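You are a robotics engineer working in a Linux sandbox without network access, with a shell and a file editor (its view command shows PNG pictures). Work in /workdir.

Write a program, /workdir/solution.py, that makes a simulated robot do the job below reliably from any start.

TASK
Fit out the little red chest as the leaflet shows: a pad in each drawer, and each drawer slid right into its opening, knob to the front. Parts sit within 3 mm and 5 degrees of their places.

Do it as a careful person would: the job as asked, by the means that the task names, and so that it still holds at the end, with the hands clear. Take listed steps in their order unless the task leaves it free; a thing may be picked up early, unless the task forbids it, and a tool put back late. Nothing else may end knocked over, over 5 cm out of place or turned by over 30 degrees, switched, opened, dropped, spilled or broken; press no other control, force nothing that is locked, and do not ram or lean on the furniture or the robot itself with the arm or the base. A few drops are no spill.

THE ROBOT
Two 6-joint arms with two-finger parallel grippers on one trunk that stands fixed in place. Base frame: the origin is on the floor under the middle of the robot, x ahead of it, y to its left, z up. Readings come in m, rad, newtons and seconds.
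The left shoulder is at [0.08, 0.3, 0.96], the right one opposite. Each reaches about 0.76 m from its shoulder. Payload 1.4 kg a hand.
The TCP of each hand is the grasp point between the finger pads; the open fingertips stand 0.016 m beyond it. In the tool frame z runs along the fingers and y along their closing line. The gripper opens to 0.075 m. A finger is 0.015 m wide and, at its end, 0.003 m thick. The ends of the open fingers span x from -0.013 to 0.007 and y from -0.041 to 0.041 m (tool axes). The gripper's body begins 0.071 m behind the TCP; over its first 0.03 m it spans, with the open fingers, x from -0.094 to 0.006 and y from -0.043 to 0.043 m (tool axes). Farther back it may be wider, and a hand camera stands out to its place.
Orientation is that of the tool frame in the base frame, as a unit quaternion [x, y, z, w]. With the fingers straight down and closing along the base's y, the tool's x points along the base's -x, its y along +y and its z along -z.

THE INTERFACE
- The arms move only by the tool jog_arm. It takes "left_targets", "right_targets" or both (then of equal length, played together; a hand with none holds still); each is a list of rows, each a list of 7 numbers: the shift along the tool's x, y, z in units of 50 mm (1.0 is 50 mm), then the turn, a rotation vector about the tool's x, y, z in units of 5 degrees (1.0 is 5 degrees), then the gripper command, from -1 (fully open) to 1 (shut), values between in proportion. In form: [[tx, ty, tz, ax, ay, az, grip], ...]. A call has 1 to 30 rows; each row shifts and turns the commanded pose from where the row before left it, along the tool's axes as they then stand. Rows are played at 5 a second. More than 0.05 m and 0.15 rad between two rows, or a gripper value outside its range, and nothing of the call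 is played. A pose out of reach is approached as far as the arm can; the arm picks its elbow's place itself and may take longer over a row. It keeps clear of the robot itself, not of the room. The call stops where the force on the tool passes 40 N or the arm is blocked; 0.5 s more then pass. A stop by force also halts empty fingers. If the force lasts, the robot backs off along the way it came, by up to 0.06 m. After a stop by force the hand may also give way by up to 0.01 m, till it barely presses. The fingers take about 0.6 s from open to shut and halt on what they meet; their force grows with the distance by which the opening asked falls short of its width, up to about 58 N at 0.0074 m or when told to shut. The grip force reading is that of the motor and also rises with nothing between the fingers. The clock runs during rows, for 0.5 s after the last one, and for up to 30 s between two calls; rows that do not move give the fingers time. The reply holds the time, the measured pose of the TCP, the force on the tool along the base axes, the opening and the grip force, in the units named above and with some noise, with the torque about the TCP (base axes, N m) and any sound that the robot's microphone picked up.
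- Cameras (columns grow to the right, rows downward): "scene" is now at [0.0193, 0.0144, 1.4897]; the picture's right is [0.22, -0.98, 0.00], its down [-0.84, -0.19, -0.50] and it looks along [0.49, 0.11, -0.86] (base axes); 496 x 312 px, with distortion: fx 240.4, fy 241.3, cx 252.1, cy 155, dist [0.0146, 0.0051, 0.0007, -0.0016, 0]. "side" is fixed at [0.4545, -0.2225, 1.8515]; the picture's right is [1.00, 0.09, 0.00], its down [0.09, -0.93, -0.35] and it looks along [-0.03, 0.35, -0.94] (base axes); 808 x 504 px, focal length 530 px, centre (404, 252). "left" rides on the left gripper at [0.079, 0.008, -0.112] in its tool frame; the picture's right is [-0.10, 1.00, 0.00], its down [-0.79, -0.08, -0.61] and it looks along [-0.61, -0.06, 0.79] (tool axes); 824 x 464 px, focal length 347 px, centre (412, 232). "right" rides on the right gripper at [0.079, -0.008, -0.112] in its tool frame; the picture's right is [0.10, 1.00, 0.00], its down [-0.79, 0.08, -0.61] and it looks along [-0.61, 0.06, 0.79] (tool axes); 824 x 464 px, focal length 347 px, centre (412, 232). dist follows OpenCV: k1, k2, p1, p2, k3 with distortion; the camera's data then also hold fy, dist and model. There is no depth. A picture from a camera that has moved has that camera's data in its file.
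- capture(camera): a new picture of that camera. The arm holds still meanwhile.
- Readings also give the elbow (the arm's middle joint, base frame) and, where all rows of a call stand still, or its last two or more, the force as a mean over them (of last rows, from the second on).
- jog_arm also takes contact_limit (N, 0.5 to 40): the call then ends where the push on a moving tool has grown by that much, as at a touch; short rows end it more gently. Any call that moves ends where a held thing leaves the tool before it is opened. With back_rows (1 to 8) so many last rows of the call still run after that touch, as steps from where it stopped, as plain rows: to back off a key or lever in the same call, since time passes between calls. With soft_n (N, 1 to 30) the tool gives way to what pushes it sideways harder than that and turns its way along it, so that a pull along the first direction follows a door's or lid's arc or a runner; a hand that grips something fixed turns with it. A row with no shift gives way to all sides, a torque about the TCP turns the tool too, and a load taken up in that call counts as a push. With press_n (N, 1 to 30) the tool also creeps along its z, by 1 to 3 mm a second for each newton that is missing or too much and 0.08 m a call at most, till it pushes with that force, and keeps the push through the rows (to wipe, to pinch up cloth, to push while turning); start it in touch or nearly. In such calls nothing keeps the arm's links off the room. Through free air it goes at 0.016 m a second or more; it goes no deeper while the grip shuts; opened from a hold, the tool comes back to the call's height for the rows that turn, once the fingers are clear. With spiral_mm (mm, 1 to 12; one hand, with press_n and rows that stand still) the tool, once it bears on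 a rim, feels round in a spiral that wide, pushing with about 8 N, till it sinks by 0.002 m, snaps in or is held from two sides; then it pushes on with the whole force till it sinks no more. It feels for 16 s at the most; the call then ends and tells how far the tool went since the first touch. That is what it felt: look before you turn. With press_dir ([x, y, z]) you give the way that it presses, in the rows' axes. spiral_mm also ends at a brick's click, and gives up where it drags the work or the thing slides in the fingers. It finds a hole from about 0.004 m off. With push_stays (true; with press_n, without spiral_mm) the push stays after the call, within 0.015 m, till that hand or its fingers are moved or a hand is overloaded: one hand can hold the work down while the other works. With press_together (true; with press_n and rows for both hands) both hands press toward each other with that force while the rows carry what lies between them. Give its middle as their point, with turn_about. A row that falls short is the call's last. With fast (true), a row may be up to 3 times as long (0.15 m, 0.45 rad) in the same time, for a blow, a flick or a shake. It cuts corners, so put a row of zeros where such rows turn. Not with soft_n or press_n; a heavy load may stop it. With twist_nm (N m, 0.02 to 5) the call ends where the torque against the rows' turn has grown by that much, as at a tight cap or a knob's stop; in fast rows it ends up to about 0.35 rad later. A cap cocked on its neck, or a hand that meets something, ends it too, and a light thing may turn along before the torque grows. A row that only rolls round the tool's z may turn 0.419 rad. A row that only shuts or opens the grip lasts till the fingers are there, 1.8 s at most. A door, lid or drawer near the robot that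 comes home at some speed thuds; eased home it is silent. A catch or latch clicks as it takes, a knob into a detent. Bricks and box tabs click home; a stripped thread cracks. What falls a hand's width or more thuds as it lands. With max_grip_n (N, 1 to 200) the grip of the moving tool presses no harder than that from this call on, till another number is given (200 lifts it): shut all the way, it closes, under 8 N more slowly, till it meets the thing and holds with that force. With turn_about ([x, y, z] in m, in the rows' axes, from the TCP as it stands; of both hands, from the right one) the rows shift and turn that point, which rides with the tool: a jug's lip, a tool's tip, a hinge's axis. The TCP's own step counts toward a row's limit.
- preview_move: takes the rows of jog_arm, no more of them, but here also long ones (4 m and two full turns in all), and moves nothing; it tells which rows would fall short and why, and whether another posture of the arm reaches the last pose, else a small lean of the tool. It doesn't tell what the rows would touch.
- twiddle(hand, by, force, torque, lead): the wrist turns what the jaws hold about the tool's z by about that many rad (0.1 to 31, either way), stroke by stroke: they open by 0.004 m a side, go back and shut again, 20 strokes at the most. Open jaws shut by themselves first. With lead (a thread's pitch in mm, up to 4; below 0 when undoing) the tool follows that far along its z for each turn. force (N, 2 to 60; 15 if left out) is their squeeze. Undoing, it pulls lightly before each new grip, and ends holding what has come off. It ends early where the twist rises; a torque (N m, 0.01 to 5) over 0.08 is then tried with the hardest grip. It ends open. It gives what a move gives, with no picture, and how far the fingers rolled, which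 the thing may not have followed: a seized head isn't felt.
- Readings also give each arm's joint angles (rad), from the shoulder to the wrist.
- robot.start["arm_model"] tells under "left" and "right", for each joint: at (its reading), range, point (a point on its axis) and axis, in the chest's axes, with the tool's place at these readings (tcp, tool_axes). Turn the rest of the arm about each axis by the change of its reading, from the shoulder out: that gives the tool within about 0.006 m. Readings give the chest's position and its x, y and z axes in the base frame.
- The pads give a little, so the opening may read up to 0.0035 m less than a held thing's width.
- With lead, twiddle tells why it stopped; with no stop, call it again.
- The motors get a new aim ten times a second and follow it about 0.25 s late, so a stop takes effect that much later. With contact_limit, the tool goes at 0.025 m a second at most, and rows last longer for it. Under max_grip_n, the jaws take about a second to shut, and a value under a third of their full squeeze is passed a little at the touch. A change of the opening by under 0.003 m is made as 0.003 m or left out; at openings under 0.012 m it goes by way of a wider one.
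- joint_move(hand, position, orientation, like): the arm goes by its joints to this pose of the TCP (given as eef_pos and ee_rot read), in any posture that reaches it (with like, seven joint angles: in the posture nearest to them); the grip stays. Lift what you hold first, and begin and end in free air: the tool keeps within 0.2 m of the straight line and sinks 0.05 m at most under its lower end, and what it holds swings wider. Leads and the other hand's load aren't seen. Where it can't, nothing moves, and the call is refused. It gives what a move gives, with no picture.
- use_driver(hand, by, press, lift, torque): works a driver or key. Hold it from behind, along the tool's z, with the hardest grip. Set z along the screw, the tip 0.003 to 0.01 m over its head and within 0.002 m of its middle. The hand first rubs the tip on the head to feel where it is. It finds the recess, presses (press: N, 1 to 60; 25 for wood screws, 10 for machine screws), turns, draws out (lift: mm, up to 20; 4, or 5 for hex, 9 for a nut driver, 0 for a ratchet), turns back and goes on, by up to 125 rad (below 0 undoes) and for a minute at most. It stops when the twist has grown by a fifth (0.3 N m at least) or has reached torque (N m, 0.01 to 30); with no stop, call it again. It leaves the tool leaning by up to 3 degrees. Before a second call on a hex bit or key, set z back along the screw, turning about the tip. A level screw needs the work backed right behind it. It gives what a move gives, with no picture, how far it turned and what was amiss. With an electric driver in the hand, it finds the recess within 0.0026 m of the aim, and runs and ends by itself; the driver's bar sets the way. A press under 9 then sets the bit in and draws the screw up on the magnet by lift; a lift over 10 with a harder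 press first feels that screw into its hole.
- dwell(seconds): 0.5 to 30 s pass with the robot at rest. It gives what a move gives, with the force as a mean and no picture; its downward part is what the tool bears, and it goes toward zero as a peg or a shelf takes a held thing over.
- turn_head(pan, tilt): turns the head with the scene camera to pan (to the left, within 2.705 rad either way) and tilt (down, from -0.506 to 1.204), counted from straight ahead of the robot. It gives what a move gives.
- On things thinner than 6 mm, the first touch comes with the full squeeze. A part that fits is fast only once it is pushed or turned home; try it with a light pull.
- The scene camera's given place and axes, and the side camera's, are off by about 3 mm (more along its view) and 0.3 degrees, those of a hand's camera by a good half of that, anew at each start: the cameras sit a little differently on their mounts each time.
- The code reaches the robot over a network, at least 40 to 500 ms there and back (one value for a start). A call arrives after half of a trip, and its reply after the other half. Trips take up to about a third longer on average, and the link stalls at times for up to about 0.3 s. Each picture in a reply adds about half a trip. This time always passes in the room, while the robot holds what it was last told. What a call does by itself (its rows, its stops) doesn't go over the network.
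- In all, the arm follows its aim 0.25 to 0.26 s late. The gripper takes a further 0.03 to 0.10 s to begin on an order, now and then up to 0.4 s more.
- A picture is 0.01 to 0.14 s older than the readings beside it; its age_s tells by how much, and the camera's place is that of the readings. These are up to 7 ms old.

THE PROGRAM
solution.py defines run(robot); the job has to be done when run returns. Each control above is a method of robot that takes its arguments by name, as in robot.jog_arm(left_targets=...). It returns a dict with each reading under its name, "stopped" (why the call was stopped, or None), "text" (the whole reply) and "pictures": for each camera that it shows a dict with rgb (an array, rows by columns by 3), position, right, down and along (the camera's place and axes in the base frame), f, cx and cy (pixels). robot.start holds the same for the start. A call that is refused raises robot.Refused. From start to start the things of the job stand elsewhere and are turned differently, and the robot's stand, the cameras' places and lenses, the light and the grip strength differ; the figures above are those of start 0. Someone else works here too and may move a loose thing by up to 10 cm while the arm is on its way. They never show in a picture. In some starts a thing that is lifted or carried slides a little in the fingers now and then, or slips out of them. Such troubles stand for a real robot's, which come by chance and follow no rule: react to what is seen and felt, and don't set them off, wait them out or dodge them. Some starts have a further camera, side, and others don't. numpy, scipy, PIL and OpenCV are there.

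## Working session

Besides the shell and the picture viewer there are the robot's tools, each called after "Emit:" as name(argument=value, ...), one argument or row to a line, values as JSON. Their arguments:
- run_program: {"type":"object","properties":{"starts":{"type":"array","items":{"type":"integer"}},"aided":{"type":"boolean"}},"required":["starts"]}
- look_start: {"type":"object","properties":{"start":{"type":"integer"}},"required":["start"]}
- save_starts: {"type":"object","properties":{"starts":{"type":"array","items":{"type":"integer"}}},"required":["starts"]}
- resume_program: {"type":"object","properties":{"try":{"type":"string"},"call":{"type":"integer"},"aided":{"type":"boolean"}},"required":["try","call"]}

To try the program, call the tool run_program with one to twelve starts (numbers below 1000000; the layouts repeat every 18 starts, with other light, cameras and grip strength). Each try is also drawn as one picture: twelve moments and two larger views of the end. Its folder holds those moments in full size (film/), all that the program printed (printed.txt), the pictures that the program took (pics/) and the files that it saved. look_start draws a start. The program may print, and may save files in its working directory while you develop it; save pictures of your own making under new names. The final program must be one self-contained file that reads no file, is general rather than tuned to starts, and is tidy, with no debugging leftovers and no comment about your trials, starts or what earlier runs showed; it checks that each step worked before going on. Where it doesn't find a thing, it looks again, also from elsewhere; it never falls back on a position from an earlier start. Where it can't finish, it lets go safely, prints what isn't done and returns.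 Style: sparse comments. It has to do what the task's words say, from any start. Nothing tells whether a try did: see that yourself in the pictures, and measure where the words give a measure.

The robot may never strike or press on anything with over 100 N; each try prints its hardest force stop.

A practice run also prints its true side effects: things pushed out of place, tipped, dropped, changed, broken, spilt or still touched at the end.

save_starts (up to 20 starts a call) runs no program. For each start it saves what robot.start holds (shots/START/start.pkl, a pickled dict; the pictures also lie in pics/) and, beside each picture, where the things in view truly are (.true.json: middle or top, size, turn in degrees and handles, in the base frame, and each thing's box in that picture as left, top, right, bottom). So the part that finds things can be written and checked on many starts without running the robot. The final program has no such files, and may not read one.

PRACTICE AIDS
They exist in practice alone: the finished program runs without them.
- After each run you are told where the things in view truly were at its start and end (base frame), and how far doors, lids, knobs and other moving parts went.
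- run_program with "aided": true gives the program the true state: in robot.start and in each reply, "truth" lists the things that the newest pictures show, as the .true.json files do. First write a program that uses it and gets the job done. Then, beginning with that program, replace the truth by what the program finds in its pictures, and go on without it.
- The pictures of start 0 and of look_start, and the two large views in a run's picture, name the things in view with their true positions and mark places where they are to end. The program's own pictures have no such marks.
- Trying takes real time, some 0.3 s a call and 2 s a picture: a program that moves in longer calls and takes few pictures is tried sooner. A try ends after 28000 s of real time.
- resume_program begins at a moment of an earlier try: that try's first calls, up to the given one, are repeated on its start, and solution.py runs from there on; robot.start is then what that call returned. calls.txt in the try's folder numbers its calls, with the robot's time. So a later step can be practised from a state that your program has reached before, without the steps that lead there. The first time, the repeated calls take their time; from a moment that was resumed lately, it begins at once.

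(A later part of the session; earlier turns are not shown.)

```bash
cd /workdir; cat src/h_handler.py
```

```text
# ---------------------------------------------------------------- handling

class Handler(Observer):
    """The single actions. Each measures first, checks what it did, and raises Trouble if that is amiss."""

    def reach(self, arm, T):
        q, slack = arm.joints(T)
        if slack < 0:
            raise Trouble(f"out of the {arm.name} arm's reach")
        self.travel(arm, q)

    def holding(self, arm):
        least, most = (0.024, 0.05) if arm.load.kind in PADS else (0.051, 0.059)
        return least < arm.opening < most

    def regard(self, arm, view):
        """Find the load between the fingers anew, as it may have slid."""
        load, others = arm.load.squeezed(arm.opening), self.world.items()
        T, support, _ = refit(view, load, arm.pose @ arm.held, others, GRIPPED, SLIPPED)
        for swing in (0.2, -0.2, 0.4, -0.4) * int(support < 0.55):
            swung = fit(view, load, arm.pose @ ry(swing) @ arm.held, others, SLIPPED)
            if swung[1] > max(support + 0.07, 0.4):
                T, support, _ = swung
        if support < 0.28 or not self.holding(arm):
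            raise Trouble(f"the {arm.load.kind} part isn't held as it should be")
        arm.held = inv(arm.pose) @ T

    def release(self, arm, T):
        """Open the fingers; their load is then taken to be at T."""
        thing, arm.load = arm.load, None
        arm.grip(OPENING[thing.kind] - 0.004)
        thing.T = T

    def withdraw(self, arm, height=0.04):
        arm.follow([arm.nearest(raised(arm.pose, height))], SLOW)

    def pick(self, arm, thing, grasp):
        arm.grip(OPENING[thing.kind])
        view = self.inspect(arm, thing, thing.T @ grasp)
        if thing.kind in DRAWERS and knob_lead(view, thing, self.world.items(thing)) < -0.15:
            thing.T = turned(thing.T)
            raise Trouble(f"the {thing.kind} drawer's knob is at its other end")
        if thing.inside:
            self.check_pad(view, thing)
        above, at = descent(thing.T @ grasp)
        if self.world.clearance(placed(at, hand_balls(arm.opening)), thing) < 0.001:
            raise Trouble(f"no room for the fingers at the {thing.kind} part")
        self.reach(arm, above)
        arm.settle(above, 0.003)
        arm.line([at], SLOW)
        if gap(arm.pose, at)[0] > 0.009:
            raise Trouble(f"the fingers met something at the {thing.kind} part")
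        arm.settle(at, 0.002)
        held = inv(arm.pose) @ thing.T
        arm.grip(0.0)
        arm.load, arm.held = thing, held
        thing.lose()
        if not self.holding(arm):
            self.release(arm, thing.last)
            self.withdraw(arm)
            raise Trouble(f"the fingers missed the {thing.kind} part")
        arm.line([above], SLOW)
        self.regard(arm, arm.look())

    def put(self, arm, place):
        self.reach(arm, raised(place, 0.03) @ inv(arm.held))
        with contextlib.suppress(Trouble):
            self.regard(arm, arm.look())
        if arm.opening < SHUT:
            raise Trouble(f"the {arm.load.kind} part has slipped out")
        arm.line([raised(place, 0.008) @ inv(arm.held)], SLOW)
        arm.line([raised(place, -0.001) @ inv(arm.held)], CREEP, False)
        self.release(arm, flat(arm.pose @ arm.held))
        self.withdraw(arm)

    def drag(self, arm, thing, hand, opening, shifts, place):
        """Move a part over the table with the fingertips."""
        arm.grip(opening)
        self.inspect(arm, thing, thing.T @ hand)
        stroke = pose(p=shifts @ flat(thing.T)[:3, :3].T) @ thing.T @ hand
        self.reach(arm, raised(stroke[0], 0.045))
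        arm.settle(raised(stroke[0], 0.04), 0.003)
        arm.line([raised(stroke[0], 0.01)], SLOW)
        arm.snags.append(stroke[0])
        stroke = raised(stroke, -0.008 * (thing.kind in DRAWERS))
        try:
            arm.line(stroke[:1], CREEP, False)
            arm.grip(0.0 if opening > SHUT else SHUT)
            thing.T = place
            arm.line(stroke[1:], 2 * CREEP, False)
        finally:
            arm.grip(opening)
        arm.line([raised(arm.pose, 0.015)], CREEP, False)
        self.withdraw(arm)

    def push(self, arm, stroke, style, count):
        """Push the chest at one spot, the fingers following that spot as it turns."""
        chest, hand, lag = self.world.chest, PUSH_HANDS[style], 0.014 if HOOKED[style] else 0.004
        arm.grip(SHUT)
        yaw = np.arctan2(*(chest.T[:3, 3] - arm.base)[1::-1])
        self.inspect(arm, chest, pose(p=chest.T[:3, 3]) @ rz(yaw) @ shift(-0.09, 0, 0.07) @ tool(0, 0.3))
        states = chest.T @ pushed(PUSH_TWISTS[stroke], np.linspace(0, count, 4 * count + 1))
        frames = states @ PUSH_FRAMES[stroke]
        self.reach(arm, frames[0] @ shift(-0.016) @ hand)
        arm.line([frames[0] @ shift(-0.002) @ hand], SLOW)
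        chest.T = states[len(states) // 2]
        arm.line(frames @ shift(lag) @ hand, 2 * CREEP, False)
        chest.T = states[-1]
        arm.line([frames[-1] @ shift(-0.018) @ hand], SLOW)

    def fill(self, arm, drawer, filling):
        """Set the held pad into the drawer, and see that it lies on the drawer's floor."""
        pad = arm.load
        self.regard(arm, self.inspect(arm, drawer, drawer.T @ filling[0] @ inv(arm.held)))
        self.reach(arm, drawer.T @ filling[0] @ inv(arm.held))
        self.regard(arm, arm.look())
        path = drawer.T @ filling @ inv(arm.held)
        arm.settle(path[0], 0.002)
        arm.line(path[1:2], SLOW)
        arm.settle(path[1], 0.002)
        arm.line(path[2:], CREEP, False)
        self.release(arm, None)
        for _ in range(4):
            if arm.opening < 0.056:
                arm.grip(0.04)
                arm.line([raised(arm.pose, 0.005)], CREEP, False)
                arm.grip(0.062)
        self.withdraw(arm)
        drawer.inside = [(pad.kind, SEATED)]
        self.world.parts.remove(pad)
        self.check_pad(self.inspect(arm, drawer, path[-1]), drawer)

    def check_pad(self, view, drawer):
        kind = drawer.inside[0][0]
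        place = lodging(view, drawer, kind)
        drawer.inside = [] if place is None else [(kind, place)]
        if place is None:
            self.world.parts.append(Thing(kind, last=drawer.T))
        if not drawer.seated():
            raise Trouble(f"the {drawer.kind} drawer's pad isn't seated")

    def tamp(self, arm, drawer, hand):
        """Stroke a pad that is caught on the rim into its drawer, and press it down."""
        arm.grip(SHUT)
        near = drawer.T @ shift(z=0.05) @ hand
        with contextlib.suppress(Trouble):
            self.check_pad(self.inspect(arm, drawer, near), drawer)
        if drawer.inside and not drawer.seated():
            above, *stroke = drawer.T @ tamping(drawer.inside[0][1]) @ hand
            self.reach(arm, above)
            arm.line(stroke, CREEP, False)
            self.withdraw(arm)
            self.check_pad(self.inspect(arm, drawer, near), drawer)

    def sight(self, arm):
        """Measure the chest and the load in one picture; returns the load's pose in the chest's frame."""
        view, chest = arm.look(), self.world.chest
        T, support, _ = refit(view, chest, chest.T, arm.carried(arm.pose), NEAR, ROUGH)
        if support < 0.22:
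            raise Trouble("the chest isn't where it was")
        chest.T = T
        self.regard(arm, view)
        return inv(T) @ arm.pose @ arm.held

    def guide(self, arm, stage):
        """Lead the held drawer through these poses in the chest's frame; returns how far its back is off."""
        arm.line(self.world.chest.T @ stage @ inv(arm.held), CREEP, False)
        return ((self.sight(arm) - stage[-1]) @ (0, 0.045, 0, 1))[:3]

    def slide(self, arm, cell, sliding):
        """Slide the held drawer half way into its cell."""
        world, chest = self.world, self.world.chest
        self.regard(arm, self.inspect(arm, chest, chest.T @ sliding[0] @ inv(arm.held)))
        self.reach(arm, chest.T @ sliding[0] @ inv(arm.held))
        try:
            self.sight(arm)
            arm.line(chest.T @ sliding[1:2] @ inv(arm.held), CREEP, False)
            arm.settle(chest.T @ sliding[1] @ inv(arm.held))
            self.sight(arm)
            miss = self.guide(arm, sliding[2:-1])
            note('    miss', np.round(miss * 1000, 1))
            if np.linalg.norm(miss) > 0.008:
                self.front_known = cell > 0
                raise Trouble(f"the {arm.load.kind} drawer missed its opening")
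            to_go = (sliding[-1] - sliding[-2])[1, 3] - miss[1]
            for _ in range(4):
                if to_go > 0.007:
                    step = min(to_go + 0.002, 0.025)
                    miss = self.guide(arm, sliding[-1:] @ shift(y=step - to_go))
                    to_go -= step + miss[1]
                    note('    miss', np.round(miss * 1000, 1), 'to go %.0f' % (1000 * to_go))
            if to_go > 0.02 or np.hypot(miss[0], miss[2]) > 0.006:
                raise Trouble(f"the {arm.load.kind} drawer jams in its opening")
        except Trouble:
            depth = (inv(sliding[0]) @ inv(chest.T) @ arm.pose @ arm.held)[1, 3]
            arm.line([pose(p=-depth * chest.T[:3, 1]) @ arm.pose], 2 * CREEP, False)
            raise
        self.release(arm, None)
        world.set_in(cell, (home(cell) - sliding[-1])[1, 3] + to_go)
        arm.line([raised(arm.pose, 0.012), pose(p=0.03 * UP - 0.02 * chest.T[:3, 1]) @ arm.pose], SLOW)

    def gauge(self, arm, near):
        """Measure how far the drawers in the chest stand out."""
        world, chest = self.world, self.world.chest
        view = self.inspect(arm, chest, near)
        for i, drawer in enumerate(world.drawers[:len(world.out)]):
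            others = [item for item in chest.items() if item[0] not in (drawer.kind, *PADS)]
            T, support, _ = fit(view, drawer, chest.T @ home(i) @ shift(y=-world.out[i]), others, DRAWN)
            if support > 0.3:
                world.set_in(i, -(inv(chest.T @ home(i)) @ T)[1, 3])
            elif world.out[i] > 0.02 and i == len(world.out) - 1:
                T = locate(view, drawer, world.spots(), view.open, others, ROUGH)
                if T is not None and not askew(T):
                    world.take_out(flat(T))
                    raise Trouble(f"the {drawer.kind} drawer has fallen out of its opening")

    def poke(self, arm, cell, style):
        """Push a drawer home by its knob."""
        world, chest = self.world, self.world.chest
        arm.grip(SHUT)
        self.gauge(arm, chest.T @ poking(cell, world.out[cell])[style, 0])
        start, end = chest.T @ poking(cell, world.out[cell])[style]
        self.reach(arm, start)
        arm.settle(start)
        arm.line([end], 1.5 * CREEP, False)
        world.set_in(cell, min(world.out[cell] / 2, 0.002))
        arm.line([pose(p=-0.025 * chest.T[:3, 1]) @ end], SLOW)
        self.gauge(arm, arm.pose)
```

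```bash
cd /workdir; cat src/i_fitter.py
```

```text
# ---------------------------------------------------------------- planning

BLOCKED, FLUSH = 2.5, 0.0015


class NoWay(Trouble):
    pass


def cheapest(cost):
    return np.unravel_index(np.argmin(cost), cost.shape)


def bulk(path, opening):
    return placed(path, hand_balls(opening)).reshape(-1, 4)


class Fitter(Handler):
    """Chooses the next action from the map alone, so that it can go on from whatever has happened."""

    def __init__(self, robot):
        super().__init__(robot)
        self.reserved = []

    def crowding(self, balls, *but):
        """Cost of each row of balls for the parts that are in its way, or nearly."""
        cost = np.zeros(balls.shape[:-2])
        for thing in self.world.things(*but):
            distance = thing.distance(balls)
            cost += np.where(distance > 0.004, 40 * np.maximum(0.014 - distance, 0),
                             np.inf if thing is self.world.chest else BLOCKED)
        return cost

    def effort(self, paths, opening, *but, margin=0.0):
        """Cost, for each arm, of each path of tool poses; infinite where that arm can't follow it."""
        cost = np.full((2,) + paths.shape[:-3], np.inf)
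        for arm, own in zip(self.arms, cost):
            q, slack = arm.joints(paths)
            good = slack.min(-1) > 0.04 + 5 * margin
            if good.any():
                balls = arm.balls(q[good], opening).reshape(good.sum(), -1, 4)
                free = (self.world.room(balls) > 0.007 + margin) & (self.world.headroom(balls) > 0.003)
                strain = 3 * np.maximum(0.22 - slack.min(-1)[good], 0)
                own[good] = np.where(free, strain + self.crowding(balls, *but), np.inf)
            for snag in arm.snags:
                way, angle = gap(paths, snag)
                own += 0.3 * ((way < 0.03) & (angle < 0.2)).any(-1)
        return cost + self.whim(cost.shape)

    def grasping(self, thing, places):
        """Cost of each grasp of the thing at each place, for each arm."""
        return GRASP_COSTS + self.effort(descent(places[:, None] @ GRASPS[thing.kind]), OPENING[thing.kind], thing)

    def spacing(self, thing, places, solids):
        """Distance of the thing at each place from these balls, seen from above."""
        points = apply(places, grid(*np.linspace(-SHAPES[thing.kind].half, SHAPES[thing.kind].half, 4).T, [0]))
        balls = np.vstack([np.zeros((1, 4)), *solids])
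        balls = balls[balls[:, 2] - balls[:, 3] < TABLE + 0.045]
        distance, index = cKDTree(balls[:, :2]).query(points[..., :2])
        return (distance - balls[index, 3]).min(-1)

    def berths(self, thing, places):
        """Cost of leaving the thing at each place."""
        world = self.world
        others = [placed(other.T, outline(other.kind)) for other in world.things(thing)]
        space = np.minimum(self.spacing(thing, places, others + self.reserved[-1:]), world.footing(thing.kind, places))
        good = (space > 0.02) & (world.room(placed(places, outline(thing.kind))) > 0.035)
        unwelcome = self.spacing(thing, places, self.reserved) < 0.025
        return np.where(good, 15 * np.maximum(0.045 - space, 0) + 1.2 * unwelcome, np.inf)

    def places(self, thing):
        places = grid(np.arange(0.24, 0.64, 0.035), np.arange(-0.5, 0.5, 0.035), np.arange(12) * np.pi / 6)
        places = on_table(*(places + self.random.uniform(-0.5, 0.5, places.shape) * (0.02, 0.02, 0.5)).T)
        return places[self.berths(thing, places) < np.inf]

    def dragging(self, thing):
        """Rows of drags: the place it leads to, what it sweeps, hand poses, opening, shifts, and cost by arm and pose."""
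        rows = []
        for hands, opening, shifts, moves in gestures(thing.kind, bool(thing.inside)):
            steps = np.concatenate([shifts[:, :1] + 0.045 * UP, shifts], 1)
            awkward = 0.3 * (1 + hands[:, 2, 2]) + 0.4 * bool(rows)
            awkward += 8 * abs(hands[:, 1, 3] + 0.016 * hands[:, 1, 2]) + (opening > SHUT) * (1 - abs(hands[:, 0, 1])) * 4
            first = self.effort(thing.T @ pose(p=steps[0, :2]) @ hands[:, None], opening, thing) + awkward
            best = np.argsort(first)[:, :12].ravel()
            paths = thing.T @ pose(p=steps)[:, None] @ hands[best, None]
            costs = (self.effort(paths, opening, thing) + awkward[best]).transpose(1, 0, 2)
            for place, way, cost in zip(thing.T @ moves, shifts, costs):
                if cost.min() < np.inf:
                    swept = placed(np.linspace(thing.T, place, 9)[1:], outline(thing.kind)).reshape(-1, 4)
                    cost += self.crowding(swept, thing) + 6 * gap(place, thing.T)[0]
                    if self.world.room(swept) > 0.004:
                        rows.append((place, swept, hands[best], opening, way, cost))
        return rows

    def remoteness(self, thing, places):
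        """Cost of places from which the thing has to be dragged further."""
        hands, opening, *_ = gestures(thing.kind, bool(thing.inside))[0]
        cost = self.effort(descent(places[:, None] @ hands), opening, thing).min((0, 2))
        cost[self.world.footing(thing.kind, places) < 0.005] = np.inf
        return cost + 20 * np.hypot(places[:, 0, 3] - 0.4, np.maximum(abs(places[:, 1, 3]) - 0.3, 0))

    def make_room(self, balls, *but):
        """Move one part out of the way of these balls; returns whether there was one."""
        self.reserved.append(balls)
        for part in self.world.things(self.world.chest, *but):
            if part.distance(balls) <= 0.004:
                if len(self.reserved) > 5:
                    raise Trouble("the parts block each other")
                self.bring(part, rest=lambda grasps: 0.0)
                return True
        return False

    def bring(self, thing, goal=np.inf, rest=lambda grasps: np.inf):
        """Take the next step towards holding the thing by a grasp that the goal allows, or leaving it at rest.

        goal is the cost of going on with each arm and grasp; rest gives that of each place.
        Returns the arm and the grasp's number once the thing is held in such a way.
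        """
        now = self.grasping(thing, thing.T[None])[:, 0]
        holding, places = np.broadcast_to(goal, now.shape), None
        if (now + goal).min() > 1.3:
            drags = [] if askew(thing.T) else self.dragging(thing)
            places = np.array([drag[0] for drag in drags] + list(self.places(thing)))
            grasps = self.grasping(thing, places)
            grasps[grasps >= BLOCKED] = np.inf
            berths = self.berths(thing, places) + 1.5 * gap(places, thing.T)[0]
            for _ in range(3):
                lying = berths + np.minimum(rest(grasps), 1 + (grasps + holding[:, None]).min((0, 2)))
                holding = np.minimum(goal, (grasps + lying[:, None]).min(1))
            costs = np.array([drag[-1].min() for drag in drags]) + 1.5
            onward = lying[:len(drags)]
            if drags and min(onward.min(), (now + holding).min()) == np.inf:
                onward = self.remoteness(thing, places[:len(drags)])
            if drags and (costs + onward).min() < (now + holding).min():
                place, swept, hands, opening, shifts, cost = drags[np.argmin(costs + onward)]
                a, h = cheapest(cost)
                if not self.make_room(np.vstack([swept, bulk(thing.T @ pose(p=shifts) @ hands[h], opening)]), thing):
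                    self.drag(self.arms[a], thing, hands[h], opening, shifts, place)
                return None
        a, g = cheapest(now + holding)
        if (now + holding)[a, g] == np.inf:
            raise NoWay(f"no way to handle the {thing.kind} part")
        grasp = GRASPS[thing.kind][g]
        if self.make_room(bulk(descent(thing.T @ grasp), OPENING[thing.kind]), thing):
            return None
        self.pick(self.arms[a], thing, grasp)
        if holding[a, g] == np.broadcast_to(goal, now.shape)[a, g]:
            return a, g
        self.put(self.arms[a], places[np.argmin(grasps[a, :, g] + lying)])
        return None

    def supply(self, cell):
        """Work towards a pad in this cell's drawer."""
        drawer = self.world.drawers[cell]
        rivals = [other for other, kind in zip(self.world.drawers, PADS) if kind == PADS[cell] and not other.inside]
        pads = sorted((part for part in self.world.parts if part.kind == PADS[cell]),
                      key=lambda pad: sum(gap(pad.T, other.T)[0] * (1 if other is drawer else -1) for other in rivals))
        paths = drawer.T @ FILLINGS[:, [0, 1, 3]] @ GRASPS[PADS[cell]][:, None, None]
        for pad in pads:
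            cost = self.effort(paths, 0.06, drawer, pad)
            with contextlib.suppress(NoWay):
                if cost.min() > 0.7:
                    self.bring(drawer, rest=lambda grasps: 3 * np.sort(grasps, 2)[..., :4].mean(2).min(0))
                elif held := self.bring(pad, np.where(cost < BLOCKED, cost, np.inf).min(2)):
                    self.fill(self.arms[held[0]], drawer, FILLINGS[cost[held].argmin()])
                return
        raise NoWay(f"no way to get a pad into the {drawer.kind} drawer")

    def seat(self, drawer):
        hands = pointing(*grid(np.arange(12) * np.pi / 6, (0.2, 0.45, 0.7), (0, 1.57, -1.57)).T)
        paths = drawer.T @ tamping(drawer.inside[0][1]) @ hands[:, None]
        cost = self.effort(paths, SHUT, drawer) + hands[:, 2, 2]
        a, h = cheapest(cost)
        if not self.make_room(bulk(paths[h], SHUT), drawer):
            self.tamp(self.arms[a], drawer, hands[h])

    def level(self, part):
        """Work towards a fallen part lying flat: lift it off, or take away what it leans on."""
        if self.grasping(part, part.T[None]).min() < BLOCKED:
            self.bring(part, rest=lambda grasps: 0.0)
        elif not self.make_room(placed(part.T, outline(part.kind) + (0, 0, 0, 0.006)), part):
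            part.lose()
            raise NoWay(f"no way to lift the {part.kind} part")

    def access(self, chests, cell, margin=0.0):
        """Cost of sliding this cell's drawer into the chest at these poses, by arm, pose, grasp and side."""
        world = self.world
        ways = chests[:, None, None] @ SLIDINGS[cell][:, [0, 4, -1]]
        paths = ways[:, None] @ GRASPS["teal"][:SLIDING_GRASPS, None, None]
        but = world.chest, world.drawers[cell]
        cost = self.effort(paths, 0.068, *but, margin=margin)
        pokes = self.effort(chests[:, None, None] @ poking(cell, 0.04), SHUT, *world.things(), margin=margin)
        return cost + pokes.min((0, 2))[:, None, None]

    def corridor(self, chest):
        return placed(chest, grid(np.linspace(-0.07, 0.07, 8), np.linspace(-0.18, -0.05, 8), [0.02], [0.01]))

    def turn_chest(self, cell):
        """Search for pushes after which the chest's front can be reached, and make the first."""
        world, chest = self.world, self.world.chest
        parts = world.things(chest)

        def final(states, margin):
            """Cost of the chest staying at these poses."""
            cost = np.max([self.access(states, c, margin).min((0, 2, 3)) for c in range(cell, 4)], 0)
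            return np.minimum(cost, 1.5) + np.where(cost < np.inf, 0, np.inf)

        def standing(states):
            return (world.footing("chest", states) > 0.015) & (world.room(placed(states, outline("chest"))) > 0.012)

        def hit(balls):
            return np.array([part.distance(balls) <= 0.004 for part in parts], bool)

        goals = on_table(*grid(np.arange(0.26, 0.64, 0.03), np.arange(-0.4, 0.4, 0.03), np.arange(24) * np.pi / 12).T)
        goals = goals[standing(goals)]
        entries = goals[:, None] @ np.array([SLIDINGS[c, 0, i] for c in (0, 3) for i in (0, -1)]) @ GRASPS["teal"][0]
        goals = goals[np.any([arm.joints(entries)[1].min(1) > 0.1 for arm in self.arms], 0)]
        goals = goals[world.room(self.corridor(goals)) > 0.035]
        if not len(goals):
            raise Trouble("no place for the chest")
        goals = cKDTree(np.c_[goals[:, :2, 3] / 0.035, goals[:, :2, 0] / 0.35])

        moves = pushed(PUSH_TWISTS, 1.0)
        hands = np.stack([PUSH_FRAMES @ shift(-0.016), moves @ PUSH_FRAMES], 1)[:, None] @ PUSH_HANDS[:, None]
        beam, best = [(0.0, chest.T, [], np.zeros(len(parts), bool))], (np.inf, None)
        for _ in range(18):
            grown = []
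            for cost, state, plan, moved in beam:
                after = state @ moves
                efforts = PUSH_COSTS + self.effort(state @ hands, SHUT, *world.things(), margin=0.004)
                for stroke in np.flatnonzero(standing(after) & (efforts.min((0, 2)) < np.inf)):
                    a, h = cheapest(efforts[:, stroke])
                    going_on = bool(plan) and plan[-1][0] == stroke and efforts[plan[-1][1], stroke, plan[-1][2]] < 1
                    a, h = plan[-1][1:3] if going_on else (a, h)
                    balls = np.vstack([bulk(state @ hands[stroke, h], SHUT),
                                       placed(after[stroke], outline("chest") + (0, 0, 0, 0.006))])
                    now = moved | hit(balls)
                    price = (0.4 if going_on else 1.0) + efforts[a, stroke, h] + 1.2 * (now.sum() - moved.sum())
                    price += 15 * max(min(np.hypot(*(after[stroke, :3, 3] - arm.base)[:2]) for arm in self.arms) - 0.5, 0)
                    grown.append((cost + price, after[stroke], plan + [(stroke, a, h, balls)], now))
            if not grown:
                break
            states = np.array([node[1] for node in grown])
            costs = np.array([node[0] for node in grown])
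            to_go = goals.query(np.c_[states[:, :2, 3] / 0.035, states[:, :2, 0] / 0.35])[0]
            for i in [i for i in np.argsort(costs) if to_go[i] < 0.8 and costs[i] < best[0]][:25]:
                total = costs[i] + 2 * final(states[i, None], 0.008)[0]
                if total < best[0]:
                    best = total, grown[i]
            beam, taken = [], set()
            for i in np.argsort(costs + 0.9 * to_go):
                key = tuple(np.round(np.r_[states[i, :2, 3] / 0.02, yaw_of(states[i]) / 0.2]))
                if key not in taken and len(beam) < 14 and costs[i] + 0.4 * to_go[i] + 0.4 < best[0]:
                    beam.append(grown[i])
                    taken.add(key)
        if best[1] is None:
            raise Trouble("no way to push the chest round")
        _, state, plan, _ = best[1]
        count = 1 + (len(plan) > 1 and plan[1][:3] == plan[0][:3])
        self.reserved += [np.vstack([self.corridor(state)] + [step[3] for step in plan])]
        if not self.make_room(np.vstack([step[3] for step in plan[:count]])):
            stroke, a, h, _ = plan[0]
            self.push(self.arms[a], stroke, h, count)

    def fetch(self):
        """Bring in a part that lies out of reach, before the chest comes to stand in the way."""
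        for part in self.world.parts:
            if self.grasping(part, part.T[None]).min() == np.inf:
                with contextlib.suppress(NoWay):
                    self.bring(part, rest=lambda grasps: 3 * grasps.min((0, 2)))
                    return True
        return False

    def install(self, cell):
        """Work towards this cell's drawer being in the chest."""
        world, chest, drawer = self.world, self.world.chest, self.world.drawers[cell]
        cost = self.access(chest.T[None], cell)[:, 0]
        if cost.min() == np.inf:
            return self.fetch() or self.turn_chest(cell)
        self.reserved.append(self.corridor(chest.T))
        a, g, side = cheapest(cost)
        way = chest.T @ SLIDINGS[cell, side]
        if self.make_room(np.vstack([bulk(way @ GRASPS[drawer.kind][g], 0.068),
                                     *placed(way, outline(drawer.kind) + (0, 0, 0, 0.006))]), drawer):
            return
        goal = np.full((2, len(GRASP_COSTS)), np.inf)
        goal[:, :SLIDING_GRASPS] = np.where(cost < BLOCKED, cost, np.inf).min(2)
        if held := self.bring(drawer, goal):
            self.slide(self.arms[held[0]], cell, SLIDINGS[cell, cost[held].argmin()])

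    def close(self, cell):
        world = self.world
        paths = world.chest.T @ poking(cell, world.out[cell])
        cost = self.effort(paths, SHUT, world.chest)
        a, style = cheapest(cost)
        if cost.min() == np.inf:
            self.turn_chest(cell)
        elif not self.make_room(bulk(paths[style], SHUT)):
            self.poke(self.arms[a], cell, style)

    def advance(self):
        """Do the next thing that the job needs; returns False when nothing is left."""
        world, cell = self.world, len(self.world.out)
        self.reserved = []
        if fallen := [part for part in world.parts if askew(part.T)]:
            self.level(fallen[0])
        elif world.out and max(world.out) > FLUSH:
            self.close(int(np.argmax(world.out)))
        elif cell == 4:
            return False
        elif not self.front_known:
            self.find_front()
        elif not world.drawers[cell].inside:
            if self.access(world.chest.T[None], cell).min() < np.inf:
                self.reserved.append(self.corridor(world.chest.T))
            self.reserved.append(np.zeros((0, 4)))
            self.supply(cell)
        elif not world.drawers[cell].seated():
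            self.seat(world.drawers[cell])
        else:
            self.install(cell)
        return True

    def set_down(self, arm):
        """Put the load on a free spot nearby, away from whatever has gone missing."""
        world, thing = self.world, arm.load
        view = self.head_view(*HEAD[0])
        self.review(view)
        self.find(view, LEVEL)
        self.reserved = [np.array([[*lost.last[:3, 3], 0.14] for lost in self.missing()]).reshape(-1, 4)]
        places = np.concatenate([[flat(thing.last), flat(arm.pose @ arm.held)], self.places(thing)])
        cost = self.effort(descent(places @ inv(arm.held)), OPENING[thing.kind])[self.arms.index(arm)]
        cost += self.berths(thing, places).clip(0, 9) + 3 * gap(places, arm.pose @ arm.held)[0]
        self.put(arm, places[cost.argmin()])

    def free_hands(self):
        """Let go safely of whatever is held, and park the arms."""
        arm, load = self.busy, self.busy and self.busy.load
        if arm:
            if load and not arm.empty():
                self.withdraw(arm, 0.02)
                self.set_down(arm)
            if self.missing() or self.setbacks > 1:
                self.withdraw(arm, max(TABLE + 0.14 - arm.pose[2, 3], 0.02))
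        for arm in self.arms:
            if arm is self.busy or abs(arm.q - PARK).max() > 0.2:
                self.park(arm)
        if load in self.missing():
            self.seek(load)
            self.free_hands()

    def work(self):
        troubles = 0
        for _ in range(120):
            try:
                self.free_hands()
                if troubles > 20:
                    return
                self.survey()
                if not self.advance():
                    return
                self.setbacks = max(self.setbacks - 1, 0)
            except (Trouble, self.robot.Refused) as trouble:
                print("Looking again:", trouble)
                troubles += 1
                self.setbacks += 1
                if troubles > 24:
                    return

    def left_undone(self):
        world = self.world
        for cell, drawer in enumerate(world.drawers):
            if not drawer.seated():
                yield f"no pad is seated in the {drawer.kind} drawer"
            if cell >= len(world.out) or world.out[cell] > FLUSH:
                yield f"the {drawer.kind} drawer isn't home in its opening"


def run(robot):
    fitter = Fitter(robot)
    fitter.work()
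    with contextlib.suppress(Trouble, robot.Refused):
        fitter.free_hands()
    undone = "; ".join(fitter.left_undone())
    print(f"Not done: {undone}" if undone else "Each drawer has its pad and is home")
```

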